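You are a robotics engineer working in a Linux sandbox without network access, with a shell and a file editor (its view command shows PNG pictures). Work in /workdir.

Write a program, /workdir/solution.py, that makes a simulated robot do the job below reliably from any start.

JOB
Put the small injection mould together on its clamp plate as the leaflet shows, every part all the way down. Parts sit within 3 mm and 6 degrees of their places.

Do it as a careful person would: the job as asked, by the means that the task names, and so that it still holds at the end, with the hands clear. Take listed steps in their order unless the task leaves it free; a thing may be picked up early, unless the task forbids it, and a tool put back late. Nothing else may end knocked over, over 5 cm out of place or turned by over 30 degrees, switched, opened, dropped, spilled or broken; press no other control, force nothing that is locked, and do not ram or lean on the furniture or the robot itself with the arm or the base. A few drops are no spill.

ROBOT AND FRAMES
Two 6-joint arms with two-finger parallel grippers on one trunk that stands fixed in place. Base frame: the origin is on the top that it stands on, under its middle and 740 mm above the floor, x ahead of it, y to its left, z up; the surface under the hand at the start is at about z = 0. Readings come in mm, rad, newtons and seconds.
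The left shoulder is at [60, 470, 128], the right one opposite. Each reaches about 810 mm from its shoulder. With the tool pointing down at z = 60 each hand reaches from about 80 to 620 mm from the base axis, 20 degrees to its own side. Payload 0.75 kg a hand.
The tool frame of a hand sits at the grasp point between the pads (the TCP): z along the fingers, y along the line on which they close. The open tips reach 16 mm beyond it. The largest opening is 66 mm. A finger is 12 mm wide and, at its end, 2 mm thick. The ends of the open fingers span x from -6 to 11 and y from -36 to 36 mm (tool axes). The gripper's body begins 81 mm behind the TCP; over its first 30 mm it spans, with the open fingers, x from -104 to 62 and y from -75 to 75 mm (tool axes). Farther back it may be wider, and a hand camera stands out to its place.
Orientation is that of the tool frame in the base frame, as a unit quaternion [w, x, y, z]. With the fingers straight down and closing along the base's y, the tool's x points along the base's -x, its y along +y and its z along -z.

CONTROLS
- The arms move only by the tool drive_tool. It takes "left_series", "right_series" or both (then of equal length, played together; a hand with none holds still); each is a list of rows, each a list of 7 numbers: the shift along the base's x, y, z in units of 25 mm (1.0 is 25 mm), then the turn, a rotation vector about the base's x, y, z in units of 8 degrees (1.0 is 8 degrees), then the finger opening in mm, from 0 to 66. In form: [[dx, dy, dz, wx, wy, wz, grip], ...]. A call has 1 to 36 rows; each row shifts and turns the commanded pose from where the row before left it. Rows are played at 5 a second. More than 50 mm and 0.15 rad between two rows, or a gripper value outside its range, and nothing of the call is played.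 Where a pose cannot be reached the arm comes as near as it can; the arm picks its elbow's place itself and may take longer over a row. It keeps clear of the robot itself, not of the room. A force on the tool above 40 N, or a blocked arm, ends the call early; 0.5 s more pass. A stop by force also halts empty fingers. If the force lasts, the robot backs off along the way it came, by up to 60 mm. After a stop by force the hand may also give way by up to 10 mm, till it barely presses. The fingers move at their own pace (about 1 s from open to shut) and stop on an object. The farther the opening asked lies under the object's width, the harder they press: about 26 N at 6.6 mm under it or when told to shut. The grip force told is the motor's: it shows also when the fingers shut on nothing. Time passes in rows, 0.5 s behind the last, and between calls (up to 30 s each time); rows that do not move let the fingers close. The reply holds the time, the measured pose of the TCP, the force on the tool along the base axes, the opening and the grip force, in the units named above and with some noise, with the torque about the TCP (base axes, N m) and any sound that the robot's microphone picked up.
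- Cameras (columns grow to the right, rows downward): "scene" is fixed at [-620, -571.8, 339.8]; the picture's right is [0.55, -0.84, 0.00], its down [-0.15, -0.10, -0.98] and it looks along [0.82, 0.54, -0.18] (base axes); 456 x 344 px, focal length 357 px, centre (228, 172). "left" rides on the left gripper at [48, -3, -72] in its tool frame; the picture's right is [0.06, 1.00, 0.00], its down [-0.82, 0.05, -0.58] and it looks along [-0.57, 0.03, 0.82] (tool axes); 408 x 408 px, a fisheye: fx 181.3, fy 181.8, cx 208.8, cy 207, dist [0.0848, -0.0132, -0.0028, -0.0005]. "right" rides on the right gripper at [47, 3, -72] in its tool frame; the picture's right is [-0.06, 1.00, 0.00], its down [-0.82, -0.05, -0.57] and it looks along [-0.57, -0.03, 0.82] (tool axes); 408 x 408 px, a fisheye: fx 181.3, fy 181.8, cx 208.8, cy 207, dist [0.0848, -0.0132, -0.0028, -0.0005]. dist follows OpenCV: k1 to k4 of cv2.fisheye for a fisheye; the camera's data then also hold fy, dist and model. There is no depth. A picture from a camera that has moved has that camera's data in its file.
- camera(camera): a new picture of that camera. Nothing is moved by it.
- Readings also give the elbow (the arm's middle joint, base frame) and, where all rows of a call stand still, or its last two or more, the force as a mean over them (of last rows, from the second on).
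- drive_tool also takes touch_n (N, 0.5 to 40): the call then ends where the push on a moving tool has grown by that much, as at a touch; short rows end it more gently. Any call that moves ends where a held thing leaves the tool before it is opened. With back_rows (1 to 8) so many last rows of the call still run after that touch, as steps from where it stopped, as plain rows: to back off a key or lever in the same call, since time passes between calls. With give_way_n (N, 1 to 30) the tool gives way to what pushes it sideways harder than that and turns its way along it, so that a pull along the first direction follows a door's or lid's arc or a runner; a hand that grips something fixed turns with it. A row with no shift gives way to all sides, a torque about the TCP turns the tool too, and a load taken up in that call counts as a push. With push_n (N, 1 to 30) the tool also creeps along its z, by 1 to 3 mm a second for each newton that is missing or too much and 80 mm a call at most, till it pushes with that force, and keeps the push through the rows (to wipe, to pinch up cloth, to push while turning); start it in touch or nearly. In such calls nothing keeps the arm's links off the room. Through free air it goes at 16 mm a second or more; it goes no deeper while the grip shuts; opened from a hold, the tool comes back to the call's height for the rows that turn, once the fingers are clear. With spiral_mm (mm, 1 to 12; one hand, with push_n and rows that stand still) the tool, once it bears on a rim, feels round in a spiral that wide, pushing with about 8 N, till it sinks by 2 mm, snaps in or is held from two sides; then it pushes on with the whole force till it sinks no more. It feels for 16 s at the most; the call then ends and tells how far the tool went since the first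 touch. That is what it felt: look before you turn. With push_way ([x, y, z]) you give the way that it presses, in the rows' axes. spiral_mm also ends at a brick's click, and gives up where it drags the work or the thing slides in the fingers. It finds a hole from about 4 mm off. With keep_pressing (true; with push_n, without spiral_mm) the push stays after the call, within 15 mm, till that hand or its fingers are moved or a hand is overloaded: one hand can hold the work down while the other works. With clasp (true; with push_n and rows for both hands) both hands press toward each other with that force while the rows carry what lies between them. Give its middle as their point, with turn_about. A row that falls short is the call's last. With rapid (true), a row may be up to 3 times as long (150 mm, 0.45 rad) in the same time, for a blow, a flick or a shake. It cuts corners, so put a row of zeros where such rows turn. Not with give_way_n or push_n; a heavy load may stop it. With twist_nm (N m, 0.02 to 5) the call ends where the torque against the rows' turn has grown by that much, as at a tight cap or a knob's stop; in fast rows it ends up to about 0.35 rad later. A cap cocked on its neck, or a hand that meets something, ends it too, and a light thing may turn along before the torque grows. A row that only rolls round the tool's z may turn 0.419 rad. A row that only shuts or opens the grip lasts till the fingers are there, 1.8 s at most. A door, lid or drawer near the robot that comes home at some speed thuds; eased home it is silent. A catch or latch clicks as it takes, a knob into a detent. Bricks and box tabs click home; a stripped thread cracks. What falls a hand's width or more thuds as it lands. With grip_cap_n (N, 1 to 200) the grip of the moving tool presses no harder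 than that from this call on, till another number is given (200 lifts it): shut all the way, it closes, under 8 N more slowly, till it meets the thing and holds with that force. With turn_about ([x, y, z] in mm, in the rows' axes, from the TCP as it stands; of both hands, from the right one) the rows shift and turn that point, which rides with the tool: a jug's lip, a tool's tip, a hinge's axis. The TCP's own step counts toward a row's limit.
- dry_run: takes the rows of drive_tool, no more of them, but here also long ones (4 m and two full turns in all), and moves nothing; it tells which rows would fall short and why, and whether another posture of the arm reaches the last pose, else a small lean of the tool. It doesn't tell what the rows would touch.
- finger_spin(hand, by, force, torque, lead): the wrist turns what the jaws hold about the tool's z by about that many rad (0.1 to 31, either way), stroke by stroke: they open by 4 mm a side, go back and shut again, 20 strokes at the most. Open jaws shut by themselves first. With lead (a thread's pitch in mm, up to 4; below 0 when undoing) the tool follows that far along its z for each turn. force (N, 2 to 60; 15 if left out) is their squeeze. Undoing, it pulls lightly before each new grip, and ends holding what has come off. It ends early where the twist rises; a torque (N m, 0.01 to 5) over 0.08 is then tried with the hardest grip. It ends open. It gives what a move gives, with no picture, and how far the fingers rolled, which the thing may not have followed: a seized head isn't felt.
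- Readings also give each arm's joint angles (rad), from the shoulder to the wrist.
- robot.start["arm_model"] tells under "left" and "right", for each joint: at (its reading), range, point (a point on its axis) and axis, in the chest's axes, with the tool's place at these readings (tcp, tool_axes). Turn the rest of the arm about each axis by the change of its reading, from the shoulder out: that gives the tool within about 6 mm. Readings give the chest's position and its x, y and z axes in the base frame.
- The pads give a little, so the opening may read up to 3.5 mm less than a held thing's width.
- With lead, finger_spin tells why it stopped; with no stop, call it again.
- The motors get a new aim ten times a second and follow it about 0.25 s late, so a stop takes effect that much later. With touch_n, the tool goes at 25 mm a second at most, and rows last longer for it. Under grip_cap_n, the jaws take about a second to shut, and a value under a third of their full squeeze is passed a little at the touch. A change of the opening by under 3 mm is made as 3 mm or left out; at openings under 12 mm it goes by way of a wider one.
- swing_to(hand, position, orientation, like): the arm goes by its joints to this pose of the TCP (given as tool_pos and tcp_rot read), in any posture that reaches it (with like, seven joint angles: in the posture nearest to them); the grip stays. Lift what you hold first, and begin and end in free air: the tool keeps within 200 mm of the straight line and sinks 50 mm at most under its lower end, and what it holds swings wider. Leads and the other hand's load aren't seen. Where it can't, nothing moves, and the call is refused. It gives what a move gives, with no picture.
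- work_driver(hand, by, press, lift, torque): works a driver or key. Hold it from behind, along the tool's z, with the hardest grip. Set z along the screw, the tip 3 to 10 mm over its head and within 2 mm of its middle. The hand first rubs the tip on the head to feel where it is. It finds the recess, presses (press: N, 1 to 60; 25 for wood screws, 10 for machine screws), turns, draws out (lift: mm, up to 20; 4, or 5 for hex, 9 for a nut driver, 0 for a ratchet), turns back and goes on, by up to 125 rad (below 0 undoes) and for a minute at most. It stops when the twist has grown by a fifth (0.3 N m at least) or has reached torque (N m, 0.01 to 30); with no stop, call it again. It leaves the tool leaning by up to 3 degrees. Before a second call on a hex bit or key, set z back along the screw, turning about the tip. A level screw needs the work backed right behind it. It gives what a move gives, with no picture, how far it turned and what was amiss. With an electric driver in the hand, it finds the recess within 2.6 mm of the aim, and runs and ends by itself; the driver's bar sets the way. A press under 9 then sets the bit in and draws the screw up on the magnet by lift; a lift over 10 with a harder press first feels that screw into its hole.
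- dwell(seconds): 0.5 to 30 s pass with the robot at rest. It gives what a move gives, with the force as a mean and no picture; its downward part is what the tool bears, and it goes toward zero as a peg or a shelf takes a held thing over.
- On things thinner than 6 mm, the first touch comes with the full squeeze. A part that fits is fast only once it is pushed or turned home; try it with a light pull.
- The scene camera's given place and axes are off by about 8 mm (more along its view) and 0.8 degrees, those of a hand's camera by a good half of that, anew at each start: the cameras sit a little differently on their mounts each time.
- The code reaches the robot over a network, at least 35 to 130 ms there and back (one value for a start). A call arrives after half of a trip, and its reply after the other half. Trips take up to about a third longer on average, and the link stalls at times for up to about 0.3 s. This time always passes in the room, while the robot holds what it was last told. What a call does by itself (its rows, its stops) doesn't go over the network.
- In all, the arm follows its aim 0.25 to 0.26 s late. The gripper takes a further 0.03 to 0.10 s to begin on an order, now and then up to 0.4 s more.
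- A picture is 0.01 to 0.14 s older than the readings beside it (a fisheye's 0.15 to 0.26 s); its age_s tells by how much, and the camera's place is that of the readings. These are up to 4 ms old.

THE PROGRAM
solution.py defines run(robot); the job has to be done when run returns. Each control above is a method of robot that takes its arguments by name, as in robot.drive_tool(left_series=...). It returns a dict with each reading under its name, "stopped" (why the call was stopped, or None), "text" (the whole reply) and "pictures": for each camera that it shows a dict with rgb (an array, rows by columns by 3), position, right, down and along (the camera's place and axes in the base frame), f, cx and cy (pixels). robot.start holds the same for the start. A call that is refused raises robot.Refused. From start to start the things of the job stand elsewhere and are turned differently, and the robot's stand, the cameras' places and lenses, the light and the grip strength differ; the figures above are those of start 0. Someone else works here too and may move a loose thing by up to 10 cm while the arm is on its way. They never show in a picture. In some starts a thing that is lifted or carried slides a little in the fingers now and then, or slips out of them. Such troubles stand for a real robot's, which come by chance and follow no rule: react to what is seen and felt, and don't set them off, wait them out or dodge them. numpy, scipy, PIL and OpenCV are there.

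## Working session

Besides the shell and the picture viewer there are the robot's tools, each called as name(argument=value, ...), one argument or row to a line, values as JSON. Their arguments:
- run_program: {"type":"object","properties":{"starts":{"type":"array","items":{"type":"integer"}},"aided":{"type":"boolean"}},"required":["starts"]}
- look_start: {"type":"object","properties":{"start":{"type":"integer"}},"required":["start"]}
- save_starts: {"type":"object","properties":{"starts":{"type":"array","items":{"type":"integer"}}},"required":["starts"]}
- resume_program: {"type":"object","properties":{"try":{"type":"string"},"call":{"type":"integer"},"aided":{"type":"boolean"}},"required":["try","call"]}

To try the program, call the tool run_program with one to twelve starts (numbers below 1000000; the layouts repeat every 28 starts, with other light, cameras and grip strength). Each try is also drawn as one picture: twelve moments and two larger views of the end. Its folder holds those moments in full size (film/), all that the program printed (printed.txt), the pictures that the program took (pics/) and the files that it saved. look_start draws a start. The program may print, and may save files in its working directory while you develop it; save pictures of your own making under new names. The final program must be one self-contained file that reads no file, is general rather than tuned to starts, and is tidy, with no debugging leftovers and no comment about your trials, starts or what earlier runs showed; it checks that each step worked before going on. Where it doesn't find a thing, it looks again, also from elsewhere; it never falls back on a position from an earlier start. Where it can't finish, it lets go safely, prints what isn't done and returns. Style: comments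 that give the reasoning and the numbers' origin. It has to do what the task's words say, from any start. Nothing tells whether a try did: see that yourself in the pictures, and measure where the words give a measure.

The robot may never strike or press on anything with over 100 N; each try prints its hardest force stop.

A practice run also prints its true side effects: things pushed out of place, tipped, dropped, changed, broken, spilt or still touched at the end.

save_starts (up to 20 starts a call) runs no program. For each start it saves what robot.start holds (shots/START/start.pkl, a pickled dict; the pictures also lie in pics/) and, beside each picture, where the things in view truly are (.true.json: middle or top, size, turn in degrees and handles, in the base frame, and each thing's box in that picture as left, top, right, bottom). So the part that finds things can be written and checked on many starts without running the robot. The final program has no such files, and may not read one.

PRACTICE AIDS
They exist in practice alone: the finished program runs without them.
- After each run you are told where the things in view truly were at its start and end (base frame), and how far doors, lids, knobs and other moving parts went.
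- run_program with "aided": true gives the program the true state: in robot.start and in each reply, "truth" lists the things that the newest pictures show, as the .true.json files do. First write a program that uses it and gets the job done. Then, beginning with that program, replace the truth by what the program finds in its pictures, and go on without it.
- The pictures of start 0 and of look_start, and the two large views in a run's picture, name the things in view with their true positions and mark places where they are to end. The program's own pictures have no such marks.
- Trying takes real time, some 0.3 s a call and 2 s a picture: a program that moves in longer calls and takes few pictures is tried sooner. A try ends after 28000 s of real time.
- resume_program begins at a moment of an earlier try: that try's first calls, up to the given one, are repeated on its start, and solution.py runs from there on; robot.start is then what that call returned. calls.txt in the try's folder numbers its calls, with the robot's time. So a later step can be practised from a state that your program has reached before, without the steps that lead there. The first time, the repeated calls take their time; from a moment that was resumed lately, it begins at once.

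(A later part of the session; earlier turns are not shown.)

```bash
cd /workdir && cat src/p3*.py
```

```text
# ---------------------------------------------------------------------------------------------
# Pictures
# ---------------------------------------------------------------------------------------------

STEEP = 0.69  # things are measured only within 46 degrees of straight down (its cosine)


def ramp(value, zero, one):
    return np.clip((value - zero) / (one - zero), 0, 1)


def camera_pose(data):
    u, _, v = np.linalg.svd(np.array([data["right"], data["down"], data["along"]]).T)
    return pose(u @ v, data["position"])


class Picture:
    """One picture of a hand's fisheye camera."""
    LENS = 208  # px from the centre to the rim of the lens's circle, less its blurred edge

    def __init__(self, data):
        self.rgb = data["rgb"].astype(np.float32)
        self.focal = np.array([data["f"], data["fy"]])
        self.centre = np.array([data["cx"], data["cy"]])
        self.distortion = np.r_[np.array(data["dist"])[::-1], 1]
        rows, columns = np.indices(self.rgb.shape[:2])
        self.lens = np.hypot(columns - self.centre[0], rows - self.centre[1]) < self.LENS
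        self.lens[:3] = self.lens[-3:] = self.lens[:, :3] = self.lens[:, -3:] = False
        self.free = self.lens
        self.colours = None

    def project(self, points):
        off_axis = np.hypot(points[..., 0], points[..., 1]) + 1e-9
        angle = np.arctan2(off_axis, points[..., 2])
        bent = angle * np.polyval(self.distortion, np.minimum(angle ** 2, 2.5))
        return points[..., :2] * (bent / off_axis)[..., None] * self.focal + self.centre

    def rays(self, pixels):
        m = (pixels - self.centre) / self.focal
        angle = bent = norm(m, axis=1) + 1e-9
        for _ in range(6):
            angle = bent / np.polyval(self.distortion, angle ** 2)
        return np.c_[m * (np.sin(angle) / bent)[:, None], np.cos(angle)]

    @staticmethod
    def at(image, pixels):
        """The image's values at these pixels; its border stands for all that lies outside."""
        k = np.clip(np.rint(pixels).astype(int), 0, np.array(image.shape[1::-1]) - 1)
        return image[k[..., 1], k[..., 0]]

    def mask_fingers(self, mount, gap):
        """Leave out what the fingers cover: all between their edges and the picture's rim."""
        cover = np.zeros(self.lens.shape, np.uint8)
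        corners = [(-30, 7, -70), *FINGER_INNER[::-1], *FINGER_OUTER, (24, 22, -40), (24, 70, -40),
                   (40, 70, -80), (20, 15, -90)]
        chain = np.vstack([np.linspace(a, b, 8) for a, b in zip(corners, corners[1:])])
        for side in -1, 1:
            pixels = self.project(apply(inverse(mount), on_finger(chain, gap, side)))
            cv2.fillPoly(cover, [np.rint(pixels).astype(np.int32)], 1)
        self.free = self.lens & (cv2.dilate(cover, np.ones((7, 7), np.uint8)) == 0)

    def classify(self, table):
        """How much each pixel looks like each colour, from 0 to 1. Colours are taken as log
        ratios to the table's, which cancels the camera's gain and cast."""
        r, g, b = np.moveaxis(np.log(cv2.GaussianBlur(self.rgb, (0, 0), 0.8) + 8) - table, 2, 0)
        warm, green = r - b, g - (r + b) / 2
        neutral = ramp(warm, 0.15, 0.28) * ramp(warm, 0.85, 0.65)
        self.colours = {
            "table": ramp(np.abs(warm), 0.26, 0.14) * ramp(g, -0.95, -0.7),
            "grey": neutral * ramp(g, -1.35, -1.1),
            "white": neutral * ramp(g, -0.25, 0.0),
            "black": ramp(g, -0.65, -0.95) * ramp(np.abs(warm - 0.25), 0.5, 0.3),
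            "blue": ramp(warm, -0.2, -0.4),
            "red": ramp(warm, 0.7, 1.0) * ramp(green, -0.25, -0.4),
            "yellow": ramp(warm, 0.8, 1.1) * ramp(green, 0.05, 0.2),
            "copper": ramp(warm, 0.5, 0.75) * ramp(np.abs(green + 0.08), 0.3, 0.18)}

    def table_colour(self, camera):
        """The log colour of the table, which fills most of the ground between the arms."""
        ground = np.array(list(itertools.product(range(40, 240, 5), range(-380, 380, 5), [0])))
        pixels = self.project(apply(inverse(camera), ground))
        logs = np.log(self.at(self.rgb, pixels)[self.at(self.free, pixels)] + 8)
        bluish = logs[:, 2] - logs[:, 0]
        return np.median(logs[np.abs(bluish - np.percentile(bluish, 70)) < 0.06], axis=0)

    def patch(self, colour, camera, height):
        """The points at this height that show the colour, as far as they are seen from above."""
        pixels = np.argwhere((self.colours[colour] > 0.5) & self.free)[:, ::-1]
        rays = self.rays(pixels) @ camera[:3, :3].T
        rays = rays[rays[:, 2] < -STEEP]
        return camera[:3, 3] + rays * (height - camera[2, 3]) / rays[:, 2:]

    def find_edges(self, pixels, normals, reach):
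        """The strongest edge within reach of each pixel, nearer ones preferred: how far along
        the normal it lies, its strength, and whether the picture gets lighter across it."""
        steps = np.arange(-reach - 1, reach + 1.25, 0.5)
        profile = 0
        for aside in -1, 0, 1:
            middle = pixels + aside * normals[:, ::-1] * (-1, 1)
            m = (middle[:, None] + steps[:, None] * normals[:, None]).astype(np.float32)
            profile = profile + cv2.remap(self.rgb, m[..., 0], m[..., 1], cv2.INTER_CUBIC) / 3
        change, steps = profile[:, 2:] - profile[:, :-2], steps[1:-1]
        slope = norm(change, axis=2)
        peak = (slope[:, 1:-1] >= slope[:, 2:]) & (slope[:, 1:-1] > slope[:, :-2])
        score = (slope * np.exp(-0.85 * (steps / reach) ** 2))[:, 1:-1] * peak
        i, k = np.arange(len(pixels)), score.argmax(1) + 1
        before, top, after = slope[i, k - 1], slope[i, k], slope[i, k + 1]
        vertex = 0.25 * (before - after) / np.minimum(before - 2 * top + after, -1e-6)
        found = peak[i, k - 1]
        return (steps[k] + vertex) * found, top * found, np.sign(change[i, k].sum(1))


def search(picture, camera, shape, floor=0.0):
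    """Where the shape may stand upright at that height: (score, pose), the best first.
    A place scores by the shape's colour inside its silhouette and the table's around it."""
    length, width, height = shape.outline
    colour, eye = picture.colours[shape.colour], camera[:3, 3]
    if shape.round:
        a = np.arange(16) * np.pi / 8
        normals = np.c_[np.cos(a), np.sin(a)]
        border = normals * length / 2
        inner = np.vstack([border * k for k in ((0.65, 0.85) if shape.part in (RING, BUSH) else (0.4, 0.75))])
    else:
        u, v = np.linspace(-0.42, 0.42, 7) * length, np.linspace(-0.38, 0.38, 5) * width
        border = np.array([(x, s * width / 2) for s in (-1, 1) for x in u]
                          + [(s * length / 2, y) for s in (-1, 1) for y in v])
        normals = np.repeat([(0, -1), (0, 1), (-1, 0), (1, 0)], (7, 7, 5, 5), axis=0)
        inner = np.array(list(itertools.product(u, v)))

    def score(places, margin):
        c, s = np.cos(places[:, 2:]), np.sin(places[:, 2:])

        def turned(p):
            return np.stack([c * p[:, 0] - s * p[:, 1], s * p[:, 0] + c * p[:, 1]], -1)

        def mean(image, xy, z):
            points = np.dstack([xy, floor + z + 0 * xy[..., 0]])
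            pixels = picture.project(apply(inverse(camera), points))
            seen = picture.at(picture.free, pixels)
            # What can't be seen counts a little against a place.
            return (picture.at(image, pixels) * seen).sum(1) / (seen.sum(1) + 0.3 * (~seen).sum(1))

        middle, out = places[:, None, :2], turned(normals)
        edge = middle + turned(border)
        # The silhouette runs along the foot of the sides that face the camera, else along the top.
        level = np.where(((eye[:2] - edge) * out).sum(2) > 0, shape.foot, height)
        inside = (mean(colour, middle + turned(inner), height)
                  + mean(colour, edge - margin * out, level)) / 2
        around = mean((picture.colours["table"] + 1 - colour) / 2, edge + (margin + 1) * out, level)
        return inside * around ** 2

    seeds = picture.patch(shape.colour, camera, floor + height)[:, :2]
    if shape is RING:
        seeds = np.vstack([seeds + (20, 0), seeds - (0, 20)])
    grid = min(12, width / 4, length / 4)
    seeds = np.unique(np.rint(seeds / grid), axis=0) * grid
    seeds = seeds[on_table(seeds)]
    yaws = [0.0] if shape.round else np.arange(18) * 10 * DEG
    places = np.array([(x, y, yaw) for x, y in seeds for yaw in yaws]).reshape(-1, 3)
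    if not len(places):
        return []
    scores = np.concatenate([score(p, 0.7 * grid)
                             for p in np.array_split(places, len(places) // 2000 + 1)])
    moves = np.array(list(itertools.product((0, -1, 1), (0, -1, 1), (0, -1, 1)[:len(yaws)])))
    found = []
    while len(found) < 4 and scores.max() > 0.1:
        best = places[scores.argmax()]
        scores[norm(places[:, :2] - best[:2], axis=1) < 0.75 * min(length, width)] = 0
        for size in 0.7, 0.5, 0.35, 0.25, 0.15, 0.1:
            near = best + moves * size * (grid, grid, 10 * DEG)
            weights = np.exp(40 * score(near, max(2, size * grid)))
            best = weights @ near / weights.sum()
        found.append((score(best[None], 3)[0], flat(*best, floor)))
    return sorted(found, key=lambda f: -f[0])


def overlap(picture, shape, place):
    """How well the silhouette of a shape, at this place in the camera's frame, and the patch of
    its colour there cover each other: what they have in common over what either has."""
    eye = inverse(place)[:3, 3]
    outline = np.rint(picture.project(apply(place, shape.edges(eye, 3.0)[0]))).astype(np.int32)
    around = cv2.fillConvexPoly(np.zeros(picture.free.shape, np.uint8), cv2.convexHull(outline), 1)
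    around = picture.free & (cv2.dilate(around, np.ones((11, 11), np.uint8)) > 0)
    inside = shape.hides(eye, eye + 999 * picture.rays(np.argwhere(around)[:, ::-1]) @ place[:3, :3], 0)
    colour = picture.colours[shape.colour][around]
    return np.minimum(inside, colour).sum() / (np.maximum(inside, colour).sum() + 1)


def by_silhouette(picture, camera, shape, place):
    """A place from the search, turned and moved until the shape covers its colour best."""
    steps = grid(*[(0, -1, 1)] * 3) * (1, 1, 4 * DEG)
    for moves in grid([0], [0], np.arange(12) * 30 * DEG), 4 * steps, 2 * steps, steps:
        place = max((place @ flat(*m) for m in moves), key=lambda p: overlap(picture, shape, inverse(camera) @ p))
    return place


def on_table(xy):
    """Within an arm's reach of the middle, and off the post and the arms' feet."""
    feet = norm(np.c_[xy[:, 0] - 60, np.abs(xy[:, 1]) - 470], axis=1)
    return ((xy[:, 0] > -220) & (xy[:, 0] < 480) & (np.abs(xy[:, 1]) < 560)
            & (norm(xy, axis=1) > 50) & (feet > 85))


def in_view(picture, shape, place, others):
    """The edge points that nothing hides of a shape at this place in the camera's frame: the
    points, their pixels and normals in the picture, whether they belong to the main body, and
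    which share they are of what would show with nothing in the way."""
    eye = inverse(place)[:3, 3]
    points, directions, main = shape.edges(eye, min(max(1.0, norm(eye) / 70), shape.radius / 4))
    ahead = apply(place, points)
    pixels = picture.project(ahead)
    along = picture.project(ahead + 0.1 * directions @ place[:3, :3].T) - pixels
    length = norm(along, axis=1) + 1e-9
    normals = along[:, ::-1] * (-1, 1) / length[:, None]
    # An edge that points at the camera has no usable direction.
    front = length > 0.025 * picture.focal[0] / norm(ahead, axis=1)
    if isinstance(shape, Fingers):
        keep = front & picture.at(picture.lens, pixels)
        return points[keep], pixels[keep], normals[keep], main[keep], keep.mean()
    front &= ~shape.hides(eye, points, -0.15)
    keep = front & picture.at(picture.free, pixels)
    for other, camera, grown in others:
        keep &= ~other.hides(camera[:3, 3], apply(camera, ahead), grown)
    share = (keep & main).sum() / max(1, (front & main).sum())
    points, pixels, normals, main = points[keep], pixels[keep], normals[keep], main[keep]
    # Blur merges edges that run within 3.5 px of each other: only a silhouette counts there.
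    apart = pixels[None] - pixels[:, None]
    across = np.abs((apart * normals[:, None]).sum(2))
    crowded = ((across > 0.2) & (across < 3.5) & (np.abs(normals @ normals.T) > 0.9)
               & ((apart ** 2).sum(2) - across ** 2 < 2.0) & (main[None] >= main[:, None]))
    beside = [shape.hides(eye, eye + 999 * picture.rays(pixels + s * normals) @ place[:3, :3], 0)
              for s in (-0.5, 0.5)]
    keep = ~crowded.any(1) | (beside[0] != beside[1])
    return points[keep], pixels[keep], normals[keep], main[keep], share


class Fit:
    """A shape's pose in the camera's frame, drawn onto the picture's edges from a first guess.

    info, pull: the Gauss-Newton terms of the edges alone, for a twist of the fitted pose.
    seen: how many edge points lie in view, share: which part of the outline that is.
    matched: the part of them that has an edge, support: the same for the main edges, in the
    direction of motion where it is least.
    """

    def __init__(self, picture, shape, guess, expected, covariance, others, reaches):
        self.pose, self.seen, self.share, self.matched, self.support = guess, 0, 0.0, 0.0, 0.0
        # Blur makes dark areas a fraction of a pixel smaller; that is the seventh unknown.
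        prior = np.zeros((7, 7))
        prior[:6, :6], prior[6, 6] = np.linalg.inv(covariance), 1 / 0.25 ** 2
        for reach in reaches:
            points, pixels, normals, main, self.share = in_view(picture, shape, self.pose, others)
            self.seen = len(points)
            if self.seen < 12:
                return
            offset, strength, lighter = picture.find_edges(pixels, normals, reach)
            ahead = apply(self.pose, points)
            moved = [picture.project(ahead + 0.01 * axis) for axis in self.pose[:3, :3].T]
            slide = np.stack([((m - pixels) * normals).sum(1) / 0.01 for m in moved], axis=1)
            rows = np.c_[slide, np.cross(points, slide), lighter]
            # Edges scatter by 0.3 px, and neighbours err alike: one in eight is independent.
            clear = ramp(strength, 4, 14) * np.where(main, 1, 0.5) / 8 / 0.3 ** 2
            astray, step = np.r_[to_twist(inverse(expected) @ self.pose), 0], np.zeros(7)
            for scale in reach / np.array([2, 3, 4, 4]):
                weight = clear / (1 + ((offset - rows @ step) / scale) ** 2) ** 2
                info, pull = rows.T @ (rows * weight[:, None]), rows.T @ (weight * offset)
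                step = np.linalg.solve(info + prior, pull - prior @ astray)
            self.pose = self.pose @ from_twist(step[:6])
        blur = info[:6, 6] / (info[6, 6] + prior[6, 6])
        self.info = info[:6, :6] - np.outer(blur, info[6, :6])
        self.pull = pull[:6] - blur * pull[6] - self.info @ step[:6]
        hit = (np.abs(offset - rows @ step) < 0.9) & (strength > 6)
        self.matched = hit.mean()
        planar = rows[:, [0, 1] if shape.round else [0, 1, 5]] * np.where(main, 1, 0.4)[:, None]
        whole = planar.T @ planar
        whole += 0.01 * np.diag(np.diag(whole) + 1e-6)
        self.support = np.linalg.eigvals(
            np.linalg.solve(whole, planar[hit].T @ planar[hit])).real.min()
```

```bash
cd /workdir && cat src/p4*.py
```

```text
# ---------------------------------------------------------------------------------------------
# What is known: one Kalman filter over the poses of all things and the errors of both arms
# ---------------------------------------------------------------------------------------------

ON_TABLE = spread(0.0, 0.15, 0.001, 0.0)  # how exactly a thing lies flat on what bears it
ANYWHERE = spread(40.0, 0.0, 0.0, 0.5)
ASKEW = spread(0.0, 3.0, 0.08, 0.0)  # what has fallen may lean on something


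class Body:
    """A pose in the frame of a parent: a body, a hand, or the table if there is none."""

    def __init__(self, world, shape, local=None, parent=None, covariance=np.zeros((6, 6))):
        self.world, self.shape, self.slot = world, shape, world.enrol(self, 6)
        self.put(local, parent, covariance)
        self.lost, self.fallen, self.missed, self.support = local is None, False, False, 0.0

    def put(self, local, parent, covariance):
        self.local, self.parent, self.lost = local, parent, False
        self.world.covariance[self.slot] = self.world.covariance[:, self.slot] = 0
        self.loosen(covariance)

    def drop(self, near):
        """Note that the body has fallen, and is to be sought near this pose."""
        self.shape = self.shape.part
        self.put(flat(*near[:2, 3], 0), None, ON_TABLE)
        self.lost = self.fallen = True

    def loosen(self, covariance):
        self.world.covariance[self.slot, self.slot] += covariance

    def known(self):
        return self.local is not None and (not isinstance(self.parent, Body) or self.parent.known())

    def pose(self):
        return self.parent.pose() @ self.local if self.parent else self.local

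    def motion(self):
        """How the body moves, as a twist in the base frame, with each of the filter's states."""
        m = self.parent.motion() if self.parent else np.zeros((6, len(self.world.covariance)))
        m[:, self.slot] = adjoint(self.pose())
        return m

    def correct(self, change):
        if self.local is not None:
            self.local = self.local @ from_twist(change)


class Hand:
    """Where a hand truly is. Each joint is off its reading by a fixed angle and by a small
    one that changes with posture and load; the camera sits a little off its nominal mount."""
    FIXED, VARYING = np.array([1.3, 1.2, 1.2, 2.5, 2.5, 2.5]) * DEG, 0.005

    def __init__(self, world, name, q, camera):
        self.world, self.name, self.q = world, name, q
        self.slot, self.errors, self.q_seen = world.enrol(self, 12), np.zeros(12), q
        world.covariance[self.slot, self.slot] = np.diag(np.r_[self.FIXED, [self.VARYING] * 6] ** 2)
        self.nominal_mount = inverse(forward(name, q)[0]) @ camera
        self.camera = Body(world, None, self.nominal_mount, self, spread(3.5, 5.5, 0.008, 0.008))
        self.fingers = Body(world, None, np.eye(4), self)
        self.table = self.picture = None

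    def load(self):
        return next((b for b in self.world.bodies if b.parent is self), None)

    def offset(self):
        return self.errors[:6] + self.errors[6:]

    def pose(self, q=None):
        return forward(self.name, (self.q if q is None else q) + self.offset())[0]

    def joints_for(self, tool):
        """The readings at which the tool truly has this pose; None beyond reach."""
        q = backward(self.name, tool)
        return None if q is None else q - self.offset()

    def motion(self):
        m = np.zeros((6, len(self.world.covariance)))
        m[:, self.slot] = np.tile(forward(self.name, self.q + self.offset())[1], 2)
        return m

    def correct(self, change):
        self.errors += change

    def loosen(self):
        slot = slice(self.slot.start, self.slot.start + 6)
        self.world.covariance[slot, slot] += np.diag(self.FIXED / 2) ** 2

    def forget(self, kept):
        """Let the varying errors fade: kept is their correlation with what they were."""
        slot = slice(self.slot.start + 6, self.slot.stop)
        self.errors[6:] *= kept
        self.world.covariance[slot] *= kept
        self.world.covariance[:, slot] *= kept
        self.world.covariance[slot, slot] += np.eye(6) * self.VARYING ** 2 * (1 - kept ** 2)


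class World:
    def __init__(self):
        self.covariance, self.members = np.zeros((0, 0)), []
        self.mould, self.block = Body(self, Mould()), Body(self, BLOCK)
        loose = [Body(self, s) for s in (CORE, CAVITY, EJECTOR, RING, SPACER, SPACER, INSERT, INSERT)]
        pocketed = [Body(self, shape, place, self.block, spread(0.6, 0.2, 0.02, 0.01))
                    for shape, places in POCKETS.items() for place in places]
        self.bodies = [self.mould, self.block] + loose + pocketed

    def enrol(self, member, size):
        start = len(self.covariance)
        self.covariance = np.pad(self.covariance, (0, size))
        self.members.append(member)
        return slice(start, start + size)

    def relative(self, hand, body):
        """The body's pose in the camera's frame, and how its twist follows the states."""
        t = body.pose()
        return (inverse(hand.camera.pose()) @ t,
                adjoint(inverse(t)) @ (body.motion() - hand.camera.motion()))

    def doubt(self, hand, body, axes=2):
        """By how many mm the body may be off its expected place in the camera's frame."""
        rows = self.relative(hand, body)[1][:axes]
        return np.sqrt(np.trace(rows @ self.covariance @ rows.T))

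    def update(self, hand, body, fit):
        """An iterated Kalman update with a fitted pose. That is trusted to 0.1 mm at best, and
        less where edges are missing, since the rest may then be the wrong ones."""
        floor = spread(0.1, 0.15, 0.0012, 0.001) * (1 + 8 * ramp(fit.support, 0.9, 0.4)) ** 2
        soften = np.linalg.inv(np.eye(6) + fit.info @ floor)
        info, pull, total = soften @ fit.info, soften @ fit.pull, np.zeros(len(self.covariance))
        for _ in range(3):
            expected, rows = self.relative(hand, body)
            cross = self.covariance @ rows.T
            gain = cross @ np.linalg.inv(np.eye(6) + info @ rows @ cross)
            change = gain @ (info @ (to_twist(inverse(expected) @ fit.pose) + rows @ total) + pull) - total
            for member in self.members:
                member.correct(change[member.slot])
            total += change
        self.covariance -= gain @ info @ cross.T
        self.covariance = (self.covariance + self.covariance.T) / 2
        body.lost, body.support = False, fit.support

    def fit(self, hand, picture, body, slack=0.0, guess=None, reach=None):
        """Fit a body's edges, from its expected pose or a guess; slack widens the prior.
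        The fit's surprise is its distance from the expected pose in standard deviations."""
        expected, rows = self.relative(hand, body)
        covariance = rows @ self.covariance @ rows.T + spread(0.3, 0.3, 0.004, 0.004)
        if reach is None:
            doubt = np.sqrt(np.trace(covariance[:3, :3])) * picture.focal[0] / norm(expected[:3, 3])
            reach = min(14, 2.5 + 1.5 * doubt)
        reaches = [r for r in (14, 10, 7, 5, 3.5) if r < reach] + [2.5, 2.0]
        fit = Fit(picture, body.shape, expected if guess is None else guess, expected,
                  4 * covariance + slack, self.in_front(hand, body), [reach] + reaches)
        astray = to_twist(inverse(expected) @ fit.pose)
        if body.shape.round:
            astray[5] = 0
        fit.surprise = np.sqrt(astray @ np.linalg.solve(covariance, astray))
        return fit

    def fit_widely(self, hand, picture, body, tries, slack=0.0, guess=None):
        """The best supported of many fits that begin at poses drawn from what is to be expected.
        A guess from the colour search fixes the bearing and the yaw, but not distance and tilt."""
        expected, rows = self.relative(hand, body)
        doubt = rows @ self.covariance @ rows.T + slack
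        if guess is None:
            best, guess = self.fit(hand, picture, body, slack), expected
        else:
            best, ray = self.fit(hand, picture, body, slack, guess, 4), inverse(guess)[:3, 3]
            info = np.diag([0, 0, 0, 0, 0, 1 / 0.02 ** 2])
            info[:3, :3] = (np.eye(3) - np.outer(ray, ray) / (ray @ ray)) / 1.5 ** 2
            doubt = np.linalg.solve(np.eye(6) + doubt @ info, doubt)
        if best.seen < 12 and not np.any(slack):
            return best
        # The direction of the greatest doubt is stepped through evenly, the others are drawn.
        draws = np.random.default_rng(0).normal(size=(tries, 6))
        draws[:, -1] = sorted(np.linspace(-1, 1, tries) * tries ** 0.2, key=abs)
        variances, axes = np.linalg.eigh(doubt)
        for x in draws * np.sqrt(np.abs(variances)) @ axes.T:
            if best.support > 0.92:
                break
            fit = self.fit(hand, picture, body, slack, guess @ from_twist(1.3 * x), 4)
            best = max(best, fit, key=lambda f: f.support * f.seen ** 0.25)
        return best

    def in_front(self, hand, body):
        """What may hide a body: each shape, the camera in its frame, and a margin."""
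        camera, others = hand.camera.pose(), []

        def cone(b):
            ray = apply(b.pose(), Z * b.shape.height / 2) - camera[:3, 3]
            size = np.hypot(b.shape.radius, b.shape.height / 2)
            return ray / norm(ray), np.arcsin(min(1, size / norm(ray)))

        for b in self.bodies if body in self.bodies else ():
            if b is not body and b.known() and not b.lost:
                (ray, angle), (other_ray, other_angle) = cone(body), cone(b)
                if ray @ other_ray > np.cos(angle + other_angle):
                    others.append((b.shape, inverse(b.pose()) @ camera, 0.4 if b is body.parent else 1.0))
        return others

    def share_from(self, hand, q, body):
        """How much of a body's outline the hand's camera would see from these joints."""
        kept, hand.q = hand.q, q
        hand.picture.mask_fingers(hand.camera.local, hand.gap)
        share = in_view(hand.picture, body.shape, self.relative(hand, body)[0], self.in_front(hand, body))[4]
        hand.q = kept
        return share

    def see(self, hand, data, gap):
        """Take in a picture. Returns the bodies that it confirms."""
        picture = hand.picture = Picture(data)
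        q = backward(hand.name, camera_pose(data) @ inverse(hand.nominal_mount))
        hand.q = q + np.rint((hand.q - q) / (2 * np.pi)) * 2 * np.pi
        # Gravity does the same to the arm at any angle of the waist, and nearly so of the last joint.
        hand.forget(np.exp(-norm((hand.q - hand.q_seen) * (0.5, 1.5, 1.5, 1, 1, 0.3)) ** 2 - 0.005))
        hand.q_seen = hand.q
        if not hand.load() and gap > OPEN - 2:
            self.see_fingers(hand, picture, gap)
        picture.mask_fingers(hand.camera.local, gap)
        if hand.table is None:
            hand.table = picture.table_colour(hand.camera.pose())
        picture.classify(hand.table)
        seen = []
        # The big things come first: they settle where the camera is, so that small ones, which
        # have twins, are not mistaken for each other.
        for body in sorted(self.bodies, key=lambda b: (b.parent is not hand, -b.shape.radius)):
            if body.fallen and body.lost:
                continue
            if body.known() and self.doubt(hand, body) > 8 > body.shape.radius - 30:
                continue
            if (body.known() and self.follow(hand, picture, body)
                    or body.lost and body.parent is None and self.discover(hand, picture, body, seen)):
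                seen.append(body)
        return seen + [b for b in self.bodies if b.fallen and b.lost and self.recover(hand, picture, b)]

    def see_fingers(self, hand, picture, gap):
        """Settle how the camera sits on the hand. That doesn't change, so one clear view does."""
        if hand.fingers.shape is None:
            hand.fingers.shape = Fingers(gap)
            fit = max((self.fit(hand, picture, hand.fingers, guess=guess, reach=3.5)
                       for guess in hand.fingers.shape.guesses(picture, hand.nominal_mount)),
                      key=lambda f: f.support)
            if fit.support > 0.84:
                self.update(hand, hand.fingers, fit)
            else:
                hand.fingers.shape = None

    def follow(self, hand, picture, body):
        """Confirm a body where it is expected; if it should show well but doesn't, it is lost."""
        if isinstance(body.parent, Hand) and body.parent is not hand:
            return False
        ray = body.pose()[:3, 3] - hand.camera.pose()[:3, 3]
        if body.parent is not hand and -ray[2] < STEEP * norm(ray):
            return False
        fit = self.fit_widely(hand, picture, body, 6 if self.doubt(hand, body, 3) < 4 else 40)
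        if fit.seen < (16 if fit.share > 0.25 else 70):
            return False
        if fit.support > 0.8 and 4.5 < fit.surprise < 9:
            # This is the thing all right, so it was nudged or the arm sags more than thought.
            body.loosen(spread(1.0, 0.3, 0.003, 0.015))
            hand.forget(0.5)
            fit = self.fit(hand, picture, body, guess=fit.pose, reach=2.5)
        if fit.support > 0.5 and fit.surprise < (6 if fit.support > 0.8 else 4.5):
            self.update(hand, body, fit)
            return True
        if fit.share > 0.6 and body.parent is None:
            body.lost = True
        return False

    def discover(self, hand, picture, body, seen):
        """Search the picture for a thing that stands on the table, not yet seen or moved."""
        camera = hand.camera.pose()
        taken = [b for b in self.bodies if b.known() and body not in (b, b.parent) and b.parent is not hand
                 and (b in seen or b.shape.part is body.shape and not b.lost)]
        if body is self.mould:
            # The mould is known by any of its plates. Those on top have no table round them.
            places = [place @ shift(*-at) for plate, at in body.shape.parts[::-1] if plate.radius > 50
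                      for score, place in search(picture, camera, plate, at[2]) if score > (0.15 if at[2] else 0.5)]
        else:
            places = [place for score, place in search(picture, camera, body.shape) if score > 0.5]
        for place in places:
            if any(norm(place[:2, 3] - b.pose()[:2, 3]) < (20 if b in seen else 35) for b in taken):
                continue
            before, other_way = body.local, place @ flat(0, 0, np.pi)
            if before is not None and abs(wrap(yaw_of(place) - yaw_of(before))) > np.pi / 2:
                place = other_way
            elif before is None and body is self.block:
                springs = picture.patch("blue", inverse(place) @ camera, 38)[:, :2]
                springs = springs[(np.abs(springs) < (62, 16)).all(1)]
                if len(springs) < 10:
                    continue
                place = place if springs[:, 0].mean() < 0 else other_way
            guess = inverse(camera) @ place
            if before is not None and norm(place[:2, 3] - before[:2, 3]) < 50:
                fit = self.fit_widely(hand, picture, body, 16, guess=guess)
                if fit.support > 0.55 and fit.surprise < 4.5:
                    self.update(hand, body, fit)
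                    return True
            body.put(place, None, ON_TABLE + ANYWHERE)
            fit = self.fit_widely(hand, picture, body, 16, guess=guess)
            if fit.support > 0.85 and fit.surprise > 4.5 and body.shape.radius > 50:
                # A plate that fits this well does lie flat: it is the hand that was misjudged.
                hand.loosen()
                fit = self.fit(hand, picture, body, guess=fit.pose, reach=2.5)
            if fit.support > 0.55 and fit.share > 0.6 and fit.surprise < 4.5:
                self.update(hand, body, fit)
                return True
            body.put(before, None, ON_TABLE + spread(2, 0, 0, 0.03))
            body.lost = True
        return False


    def recover(self, hand, picture, body):
        """Search the picture for a part that has fallen. It may lie any way up on the table or on
        a plate, stand in its pocket or hang on its pins. The likeliest of all that is taken."""
        camera, part, mould, before = hand.camera.pose(), body.shape.part, self.mould, body.local
        things = [(s, mould.pose() @ shift(*at)) for s, at in mould.shape.parts]
        things += [(b.shape, b.pose()) for b in self.bodies[1:] if b.known() and not b.lost]
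        tops = [(round(at[2, 3] + s.box[2]), s.box[:2], inverse(at)) for s, at in things if s.box]

        def floor_under(place):
            return max([z for z, size, into in tops if np.all(2 * abs(into @ place)[:2, 3] < size)], default=0)

        due, x, seat, meets = STEPS[len(mould.shape.parts) - 1]
        places = [(part, mould.pose() @ shift(x, 0, z)) for z in np.arange(seat, meets, 8) if due is part]
        places += [(part, at @ pocket) for s, at in things if s is BLOCK for pocket in POCKETS.get(part, ())]
        places += [(body.shape, before)] * int(abs(floor_under(before) - before[2, 3]) < 8)
        for shape in POSTURES[part]:
            for floor in {0, *(top[0] for top in tops)}:
                for score, place in search(picture, camera, shape, floor):
                    if score > (0.1 if floor else 0.25) and floor_under(place) == floor:
                        if part.round and not shape.round:
                            place = by_silhouette(picture, camera, shape, place)
                        places += [(shape, place)] + [(shape, place @ flat(0, 0, np.pi))] * (shape is not part)
        options = []
        for shape, place in places:
            if not any(s.part is part and norm((place - at)[:3, 3]) < 14 for s, at in things):
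                body.shape = shape
                body.put(place, None, ASKEW + ANYWHERE)
                fit = self.fit_widely(hand, picture, body, 8, guess=inverse(camera) @ place)
                if fit.support > 0.5 and fit.share > 0.5 and fit.seen > 20 and fit.surprise < 4.5:
                    covered = overlap(picture, shape, fit.pose) * (1.4 if part is EJECTOR else 1)  # its pins aren't red
                    note("    candidate", (TIPPED.index(shape) if shape in TIPPED else -1), place[:3, 3], yaw_of(place) / DEG, fit.support, fit.matched, covered, fit.seen, fit.share, fit.surprise)
                    quality = (fit.support + 2 * fit.matched + 2 * covered) / 5 - fit.surprise / 70
                    options += [(quality, shape, place, fit)] * int(covered > 0.3)
        # Both faces of a plate have the same outline: the one that explains more edges is meant.
        quality, *best = max(options, key=lambda o: o[0] + 0.15 * np.log(o[3].seen) * (part.radius > 50), default=[0])
        if quality < 0.66:
            body.drop(before)
            return False
        body.shape, place, fit = best
        body.put(place, None, ASKEW + ANYWHERE)
        self.update(hand, body, fit)
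        return True
```

```bash
cd /workdir && cat src/p5*.py src/p6*.py
```

```text
# ---------------------------------------------------------------------------------------------
# Moving an arm
# ---------------------------------------------------------------------------------------------

class Failed(Exception):
    """A step did not work out."""


# The joints' ranges from the arm model, less a margin; the elbow stays 0.3 rad off straight.
LOWEST = np.array([-2.9, -1.72, 0.5, -2.8, 0.35, -2.9])
HIGHEST = np.array([2.9, 1.15, 3.0, 2.8, 2.13, 2.9])
SHOULDER, ELBOW = 1, 2
HEAVY = np.isin(range(6), (SHOULDER, ELBOW))
TOUCH = 20  # N: friction that turns about changes the force's reading by up to 16 N
GIVE = np.array([0, 1 / 265e3, 1 / 227e3, 0, 0, 0])  # rad for each N mm, measured by pressing


class Arm(Hand):
    """Moves by joints, since friction acts joint by joint: each trails its aim by a lag that
    depends on the way it turns, and stands still while the aim lies between the two lags."""

    def __init__(self, robot, world, name):
        self.robot, self.name = robot, name
        self.read(robot.start)
        super().__init__(world, name, self.q, camera_pose(robot.start["pictures"][name]))
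        self.aim, self.synced, self.stopped, self.grip = self.q.copy(), False, None, OPEN
        # The lags as measured, with no overhang; they are relearned as the arm moves.
        self.lag = np.array([[-3, 0, -3, -3, -3, -3], [3, 12, 13, 3, 5, 3]]) / 1000

    def read(self, reply):
        side = -SIDE[self.name]
        q = np.delete(reply[self.name + "_joint angles"], 2) * (side, 1, 1, side, 1, side)
        # The angles are rounded to 1 mrad, the tool's place to 0.1 mm: both together are finer.
        tool, twists = forward(self.name, q)
        rows = (adjoint(shift(*-tool[:3, 3])) @ twists)[:3]
        miss = reply[self.name + "_tool_pos"] - tool[:3, 3]
        self.q = q + rows.T @ np.linalg.solve(rows @ rows.T + 170 ** 2 * np.eye(3), miss)
        self.gap = reply[self.name + "_finger_gap"]

    def lags(self, q):
        """Reading less aim for each joint, as it turns up and as it turns down. The shoulder's
        two grow by 6 and 33 mrad for each 300 mm that the arm's weight hangs out."""
        overhang = UPPER_ARM * np.sin(q[1] + CRANK) + 0.6 * FOREARM * np.sin(q[1] + q[2])
        return self.lag + np.outer([0.006, 0.033], np.eye(6)[SHOULDER]) * overhang / 300

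    def reaches(self, tool, margin=0.0):
        """The readings for this pose of the tool, or None if the joints can't get there."""
        q = self.joints_for(tool)
        return q if q is not None and np.all((q > LOWEST + margin) & (q < HIGHEST - margin)) else None

    def play(self, aims, **options):
        """One row for each aim and one at rest. Returns whether all were played in full."""
        steps = [self.aim]
        for aim in aims:
            # A jump across the lags can make a row too long.
            a, b = forward(self.name, steps[-1])[0], forward(self.name, aim)[0]
            n = max(norm(b[:3, 3] - a[:3, 3]) / 46, norm(rotvec(a[:3, :3].T @ b[:3, :3])) / 0.14)
            steps.extend(np.linspace(steps[-1], aim, int(n) + 2)[1:])
        tools = [forward(self.name, q)[0] for q in steps + steps[-1:]]
        rows = [[*(b[:3, 3] - a[:3, 3]) / 25, *rotvec(b[:3, :3] @ a[:3, :3].T) / (8 * DEG), self.grip]
                for a, b in zip(tools, tools[1:])]
        for series in np.array_split(rows, (len(rows) + 35) // 36):
            reply = self.robot.drive_tool(**{self.name + "_series": series.tolist()}, **options)
            self.read(reply)
            self.stopped = reply["stopped"]
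            if self.stopped or "out of reach" in reply["text"] or "short" in reply["text"]:
                self.aim, self.synced = self.q.copy(), False  # the robot now aims about where it is
                self.sync()
                self.check_load()
                return False
        self.aim = steps[-1].copy()
        self.check_load()
        return True

    def check_load(self):
        """Fingers that have closed well under a held part's width have lost it."""
        body = self.load()
        if body and self.gap < GRIPS[body.shape][0] - 7:
            body.drop(body.pose())
            raise Failed(f"the {body.shape.name} has slipped from the fingers")

    def sync(self):
        """Rows count from the robot's own aim, which is not told; a swing sets it outright."""
        aim, side = self.q - self.lags(self.q).mean(0), -SIDE[self.name]
        tool = forward(self.name, aim)[0]
        try:
            self.read(self.robot.swing_to(
                hand=self.name, position=tool[:3, 3].tolist(),
                like=np.insert(aim * (side, 1, 1, side, 1, side), 2, 0).tolist(),
                orientation=np.roll(Rotation.from_matrix(tool[:3, :3]).as_quat(), 1).tolist()))
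        except self.robot.Refused:
            return
        self.aim, self.synced = aim, True

    def move(self, path, pace=30.0, touch=False):
        """Follow joint waypoints at so many mm a row, easing in and out, with the lags added.
        With touch, something may be in the way. Returns whether it got through."""
        path = np.vstack([self.q, path])
        tools = [forward(self.name, q)[0] for q in path]
        # A turn of 0.1 rad counts as 30 mm, which keeps both within a row's limits.
        lengths = [max(norm(b[:3, 3] - a[:3, 3]), 300 * np.abs(q - p).max(),
                       300 * norm(rotvec(a[:3, :3].T @ b[:3, :3]))) + 1e-6
                   for a, b, p, q in zip(tools, tools[1:], path, path[1:])]
        ends = np.r_[0, np.cumsum(lengths)]
        n = int(ends[-1] / pace) + 3
        speed = np.minimum(1, np.minimum(np.arange(n) + 0.5, n - 0.5 - np.arange(n)) / 2.5)
        along = np.r_[0, np.cumsum(speed)] / speed.sum() * ends[-1]
        points = np.array([np.interp(along, ends, column) for column in path.T]).T
        aims, lag, way = [], self.resting_lag(), np.zeros(6)
        for point, ahead in zip(points[1:], [*points[4:], *points[-1:].repeat(3, axis=0)]):
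            # A joint takes up its slack only for a way that is worth it.
            step = ahead - (points[len(aims)])
            way = np.where(np.abs(step) > 0.003, np.sign(step), way)
            lag = np.select([way > 0, way < 0], self.lags(point), lag)
            aims.append(point - lag)
        if touch:
            return self.play(aims, touch_n=TOUCH)
        if not self.play(aims):
            return False
        if self.synced:
            # A load shifts both lags alike; the rest is friction, on the side that was tried.
            way *= np.abs(points[-1] - points[0]) > 0.008
            surprise = np.select([way > 0, way < 0], self.q - self.aim - self.lags(self.q), 0)
            self.lag += surprise * (0.25 + 0.25 * np.array([way > 0, way < 0]))
        return True

    def resting_lag(self):
        """For a joint that is to stand: well inside its two lags, where nothing shakes it loose."""
        low, high = self.lags(self.q)
        inset, lag = np.minimum((high - low) / 2, 0.008), self.q - self.aim
        return np.clip(lag, low + inset, high - inset)

    def nudge(self, change):
        """Turn waist and wrist by small angles. A joint that sticks breaks loose by a jump of
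        several mrad, but shaken with a fading swing it lands within 1 or 2 mrad."""
        shaken, before = change != 0, self.q
        aim = self.q + change - np.where(shaken, self.lag.mean(0), self.resting_lag())
        swing = np.array([8, 0, 0, 15, 22, 15]) / 1000 * shaken
        if self.play([aim + swing * k for k in (1.2, -1.1, 0.9, -0.75, 0.6, -0.45, 0.3, -0.15, 0)]):
            self.lag += 0.6 * shaken * (self.q - self.aim - self.lag.mean(0))
            # A heavy joint that crept was not resting between its lags: they lie that way.
            self.lag += 1.2 * HEAVY * (self.q - before)

    def line(self, tool, start=None):
        """Waypoints on the straight line to a pose, as far as it lies within reach."""
        start = self.pose() if start is None else start
        twist = to_twist(inverse(start) @ tool)
        path = []
        for part in np.linspace(0, 1, int(norm(twist[:3]) / 10) + 2)[1:]:
            q = self.reaches(start @ from_twist(twist * part), -0.04)
            if q is not None:
                path.append(q)
        if not path:
            raise Failed("a pose is out of reach")
        return path

        self.grip = float(np.clip(opening, 0, OPEN))
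        self.play([self.aim])

    def press(self, stages, enough=np.inf):
        """Press straight down. Each stage has a force, and a radius in mm by which waist and wrist
        circle meanwhile; it lasts for as long as the hand gets any deeper, up to a depth that is
        enough. Shoulder and elbow are wound up like springs by the torque that the force takes. A
        mere shift of the aim would let them give way, and so tilt the hand and drag it sideways."""
        start, depth = self.pose(), 0.0
        radius = norm((start[:3, 3] - shoulder_of(self.name))[:2])
        for force, sway in stages:
            angles = np.arange(14 if sway else 1) * np.pi / 4
            circle = sway * (np.outer(np.cos(angles), np.eye(6)[0]) / radius
                             + np.outer(np.sin(angles), np.eye(6)[4]) / HAND)
            circle[-3:] *= np.linspace(0.75, 0.25, len(circle[-3:]))[:, None]
            for _ in range(4):
                if depth > enough:
                    break
                q = self.joints_for(shift(z=-depth) @ start)
                aim = (q - self.rates(shift(*PAD)) * GIVE * force
                       - np.where(HEAVY, self.lags(q)[0], self.lags(q).mean(0)))
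                self.play([*np.linspace(self.aim, aim, 5)[1:], *(aim + circle), aim])
                before, depth = depth, start[2, 3] - self.pose()[2, 3]
                note("   press", force, sway, depth)
                if depth < before + 0.6:
                    break
        self.sync()

    def look(self):
        """Take a picture. Returns the bodies that it confirms."""
        return self.world.see(self, self.robot.camera(camera=self.name)["pictures"][self.name], self.gap)

    def correction(self, carried, goal, lever, still=(ELBOW,)):
        """How to bring a frame that rides on the tool to a goal while some joints stay still:
        the change of the joints, how high the frame is over the goal, and the miss sideways
        that is left if the shoulder alone turns."""
        tool, twists = forward(self.name, self.q + self.offset())
        now = tool @ carried
        # A tilt of 3 degrees is given for 1 mm; a turn counts by the lever of the outermost hole.
        weights = np.array([1, 1, 1, 20, 20, lever])
        rows = weights[:, None] * (adjoint(inverse(now)) @ twists)
        miss = weights * to_twist(inverse(now) @ goal)
        left = miss - rows[:, SHOULDER] * miss[2] / rows[2, SHOULDER]
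        rows[:, still] = 0
        change = np.linalg.solve(rows.T @ rows + np.eye(6), rows.T @ miss)
        return change, -miss[2], norm(left[[0, 1, 5]])

    def rates(self, carried):
        """How fast a frame that rides on the tool rises with each joint."""
        tool, twists = forward(self.name, self.q + self.offset())
        return (adjoint(shift(*-(tool @ carried)[:3, 3])) @ twists)[2]

    def sunk(self, carried, depth):
        """The path that lowers a frame on the tool by turning the shoulder alone."""
        return [self.q - np.eye(6)[SHOULDER] * depth / self.rates(carried)[SHOULDER]]

    def line_up(self, carried, goal, lever, tolerance):
        """Stop about 6 mm over a goal, where a turn of the shoulder alone leads to it. Shoulder
        and elbow land up to 4 mm off, so the last is done by waist and wrist. Returns the miss."""
        tool = goal @ inverse(carried)
        q = self.reaches(tool, -0.04)
        if q is None:
            raise Failed("a pose is out of reach")
        radius = norm((goal[:3, 3] - shoulder_of(self.name))[:2])
        q[SHOULDER] -= 7 / radius
        for _ in range(5):
            change, height, miss = self.correction(carried, goal, lever)
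            lean = norm(rotvec(self.pose(self.q + change)[:3, :3].T @ tool[:3, :3]))
            if miss > 8 or lean > 1.0 * DEG or height > 20:
                self.move(self.line(self.pose(q)), 10)
            elif not 2.5 < height < 13:
                self.move(self.sunk(carried, height - 7), 4)
            else:
                break
            if self.stopped:
                raise Failed("the hand has met something")
        for attempt in range(6):
            # The waist's long lever makes it coarse: it is left alone once it is near.
            near = attempt and abs(self.correction(carried, goal, lever)[0][0]) * radius < 1.5
            change, _, miss = self.correction(carried, goal, lever, (0, ELBOW) if near else (ELBOW,))
            change[SHOULDER] = 0
            if miss < tolerance and np.abs(change[3:5]).max() < 0.014:
                break
            self.nudge(change * (np.abs(change) * (radius, 0, 0, 200, 200, max(lever, 20)) > tolerance / 3))
        return self.correction(carried, goal, lever)[2]


# ---------------------------------------------------------------------------------------------
# Planning: how to hold a part, and how to get from here to there
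# ---------------------------------------------------------------------------------------------

TRAVEL = 135.0  # the height of the lowest point under way: the finished mould is 118 mm tall


def gripper_points(gap):
    """Points on the gripper in tool axes, and the room that each should have: the fingers are
    placed by sight to about 2 mm, while the body's place and size are known less well."""
    d = np.r_[0:40:3, 40:98:6][:, None]
    finger = np.vstack([np.hstack([x, y, 16 - d]) for x in (-1 - 0.37 * d, 4 - 0.08 * d, 9 + 0.2 * d)
                        for y in (0.1 * d, 3 + 0.44 * d)])
    body = grid(np.linspace(-104, 62, 18), np.linspace(-75, 75, 16), (-81, -111, -150))
    body = body[(body[:, 2] == -81) | (np.abs(body[:, 1]) == 75) | (np.abs(body[:, 0] + 21) > 82)]
    # The camera, taken as a box 28 mm wide and 20 deep behind its lens.
    camera = grid(*[np.linspace(-14, 14, 5)] * 2, (0, -20)) @ turn(-35 * DEG * Y).T + (48, 0, -72)
    points = np.vstack([on_finger(finger, gap, 1), on_finger(finger, gap, -1), body, camera])
    return points, np.r_[np.tile(2.5 + d[:, 0] / 30, 12), [10] * len(body), [5] * len(camera)]


def distance_to_robot(points):
    """The fixed parts of the robot: a post with a pole that leans back, and the arms' feet."""
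    foot, top = np.array([0, 0, 60.0]), np.array([-110, 0, 560.0])
    along = np.clip((points - foot) @ (top - foot) / norm(top - foot) ** 2, 0, 1)
    pole = norm(points - foot - along[:, None] * (top - foot), axis=1) - 22
    feet = np.hypot(points[:, 0] - 60, np.abs(points[:, 1]) - 470) - 106
    return np.minimum(pole, np.maximum(np.minimum(norm(points[:, :2], axis=1) - 47, feet), points[:, 2] - 62))


def lack_of_room(world, tool, points, room, ignored=()):
    """By how many mm the gripper's points, at worst, have less room than they should."""
    points = apply(tool, points)
    lack = (room - distance_to_robot(points)).max()
    for body in world.bodies:
        if body.known() and body not in ignored and not isinstance(body.parent, Hand):
            local = apply(inverse(body.pose()), points)
            near = (local[:, 2] < body.shape.height + 15) & (norm(local[:, :2], axis=1) < body.shape.radius + 15)
            if near.any():
                lack = max(lack, (room[near] - body.shape.distance(local[near])).max())
    return max(0.0, lack)


def past_the_work(points):
    """The cost of reaching out to where the leaflet may stand. Its foot is 140 mm or more to
    either side of the table's middle at x = 130, and it leans back by 0.7 mm for each mm of its
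    265 mm height. It mostly stands well beyond that, so the first 50 mm are cheap."""
    depth = np.max(np.abs(points[:, 0] - 130) - 140 - 0.7 * points[:, 2], where=points[:, 2] < 280, initial=0)
    return depth / 40 + max(0, depth - 50) / 2


def envelope(arm):
    """Points on the gripper and under its load, and the room that each should have under way."""
    points, room = gripper_points(arm.gap)
    if arm.load():
        length, width, _ = arm.load().shape.outline
        underside = grid(np.linspace(-0.5, 0.5, 13) * length, np.linspace(-0.5, 0.5, 5) * width, [0])
        points, room = np.vstack([points, apply(arm.load().local, underside)]), np.r_[room, [10] * len(underside)]
    return points, room + 4


def vantage(arm, q, body, slant=None):
    """Joints from which a body shows past the fingers and their load: q with the waist and the
    last joint turned, which leaves the arm's sag as it is. To tell the body's height, the view
    has to slant: by so many mm aside for each mm down."""
    points, room = envelope(arm)
    radius = norm((arm.pose(q)[:3, 3] - shoulder_of(arm.name))[:2])

    def lack(joints):
        tool = arm.pose(joints)
        return lack_of_room(arm.world, tool, points, room) + 2 * past_the_work(apply(tool, points))

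    best = np.inf, q
    moves = grid(range(-160, 161, 20), (0, -30, 30, -60, 60, -90, 90) if arm.load() else (0,))
    for effort, aside, roll in sorted((abs(a) / 50 + abs(r) / 20, a, r) for a, r in moves):
        there = q + np.array([aside / radius, 0, 0, 0, 0, roll * DEG])
        ray = apply(body.pose(), Z * body.shape.height / 2) - (arm.pose(there) @ arm.camera.local)[:3, 3]
        tangent = norm(ray[:2]) / -ray[2]
        cost = effort + (15 * abs(tangent - slant) if slant else 0)
        if cost < best[0] and tangent < 1 and abs(there[5]) < HIGHEST[5]:
            cost += max(lack(q + (there - q) * part) for part in (0.33, 0.67, 1))
            if cost < best[0]:
                cost += 30 * ramp(arm.world.share_from(arm, there, body), 0.55, 0.0)
                best = min(best, (cost, there), key=lambda option: option[0])
    return best[1]


def route(arm, goal):
    """Joint waypoints to a goal: straight there if that is clear, else by way of open space."""
    points, room = envelope(arm)
    side, ways = SIDE[arm.name], [[]]
    for x, y, z in (200, 250, 200), (200, 150, 230), (230, 300, 260), (120, 260, 220):
        via = arm.reaches(pose(hand_down(-side * 70 * DEG), (x, side * y, z)))
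        if via is not None:
            ways += [[via], [np.r_[via[:5], arm.q[5]], np.r_[via[:5], goal[5]]]]
    best = np.inf, None
    for way in ways:
        corners = [arm.q, *way, goal]
        path = np.vstack([np.linspace(a, b, int(np.abs(b - a).max() / 0.06) + 2)[1:]
                          for a, b in zip(corners, corners[1:])])
        lack = 0
        for q in path[1:-1]:
            tool = arm.pose(q)
            lack += (lack_of_room(arm.world, tool, points, room) + max(0, 112 - apply(tool, points)[:, 2].min())
                     + 0.3 * past_the_work(apply(tool, points)))
        if lack == 0:
            return path
        best = min(best, (lack + 0.3 * len(path), path), key=lambda b: b[0])
    return best[1]


def holding(shape, yaw, pitch):
    """The tool's pose in the frame of a part that it holds."""
    height = GRIPS[shape][1] + 4 + 3 * abs(pitch)
    # Held in its very middle, the ejector plate would bring the camera down on a pillar.
    return pose(hand_down(yaw, pitch), Z * height) @ shift(*-PAD) @ shift(-6 if shape is EJECTOR else 0)


def stand_cost(arm, place, shape, grip, opening, rise, ignored):
    """What speaks against holding a part at a place with this grip, and raising it from there."""
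    tool = place @ grip
    low, high = arm.reaches(tool, 0.02), arm.reaches(shift(z=rise) @ tool, 0.02)
    if low is None or high is None or norm(low - high, np.inf) > 1.2:
        return np.inf
    points, room = gripper_points(opening)
    lack = max(lack_of_room(arm.world, tool, points, room, ignored),
               (room - distance_to_robot(apply(shift(z=rise) @ tool, points))).max(),
               (room - apply(tool, points)[:, 2])[room > 4].max())
    wrist = tool[:3, 3] - HAND * tool[:3, 2] - shoulder_of(arm.name)
    awkward = (0.15 * low[5] ** 2 + 0.5 * low[3] ** 2 + 3 * ramp(high[ELBOW], 0.85, 0.5)
               + 3 * ramp(norm(wrist[:2]), 180, 60) + 3 * ramp(norm((tool[:3, 3] - shoulder_of(arm.name))[:2]), 160, 80))
    return awkward + lack + 0.5 * lack ** 2 + past_the_work(apply(tool, points))


def free_spots(world, body, near):
    """Poses on the table where a part has room all round, the nearest to a point first."""
    spots = grid(range(0, 261, 20), range(-340, 341, 20), [0])
    room = np.minimum(distance_to_robot(spots) - 40, 300 - spots[:, 0])
    for other in world.bodies:
        if other.known() and other is not body and not isinstance(other.parent, Hand):
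            room = np.minimum(room, other.shape.distance(apply(inverse(other.pose()), spots)))
    cost = norm(spots[:, :2] - near, axis=1) + 8 * np.maximum(0, body.shape.radius + 30 - room)
    return [flat(x, y, yaw_of(body.pose())) for x, y, _ in spots[np.argsort(cost)]]


def best_plan(arm, body, here, seats):
    """The cheapest way for an arm to take a part from here to one of some seats: its cost, the
    seat, and the tool's pose in the part's frame at picking and in the seat's frame at placing.
    Both grips have the same pitch, but most parts may arrive turned about their axis."""
    shape, width = body.shape, GRIPS[body.shape][0]
    yaws = np.arange(24) * 15 * DEG if shape.round else np.array([0, np.pi])
    put_yaws = yaws if shape is shape.part else (0, np.pi)
    one_way = not shape.round and shape is not shape.part and shape.part not in (SPRING, SPACER)
    best = np.inf, None, None, None
    for pitch in np.array([0, 8, -8, 16, -16, 24, -24, 32, -32, 40, -40]) * DEG:
        base = (pitch / (14 * DEG)) ** 2
        if base > best[0]:
            break
        takes = np.array([holding(shape, yaw, pitch) for yaw in yaws])
        picks = base + np.array([stand_cost(arm, here, shape, grip, min(OPEN, width + 16), TRAVEL - here[2, 3], [body])
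                                 for grip in takes])
        for seat, yaw in itertools.product(seats, put_yaws) if picks.min() < best[0] else ():
            put, rise = holding(shape, yaw, pitch), OVER - seat[2, 3] if tilt_of(seat) < 0.5 else TRAVEL
            turned = Rotation.from_matrix((inverse(seat @ put) @ here @ takes)[:, :3, :3]).magnitude()
            costs = (picks + np.where(one_way & (yaws != yaw), np.inf, turned * (0.2 if shape.round else 1.5))
                     + stand_cost(arm, seat, shape, put, min(OPEN, width + 9), rise, [body]))
            if costs.min() < best[0]:
                best = costs.min(), seat, takes[costs.argmin()], put
    return best
```

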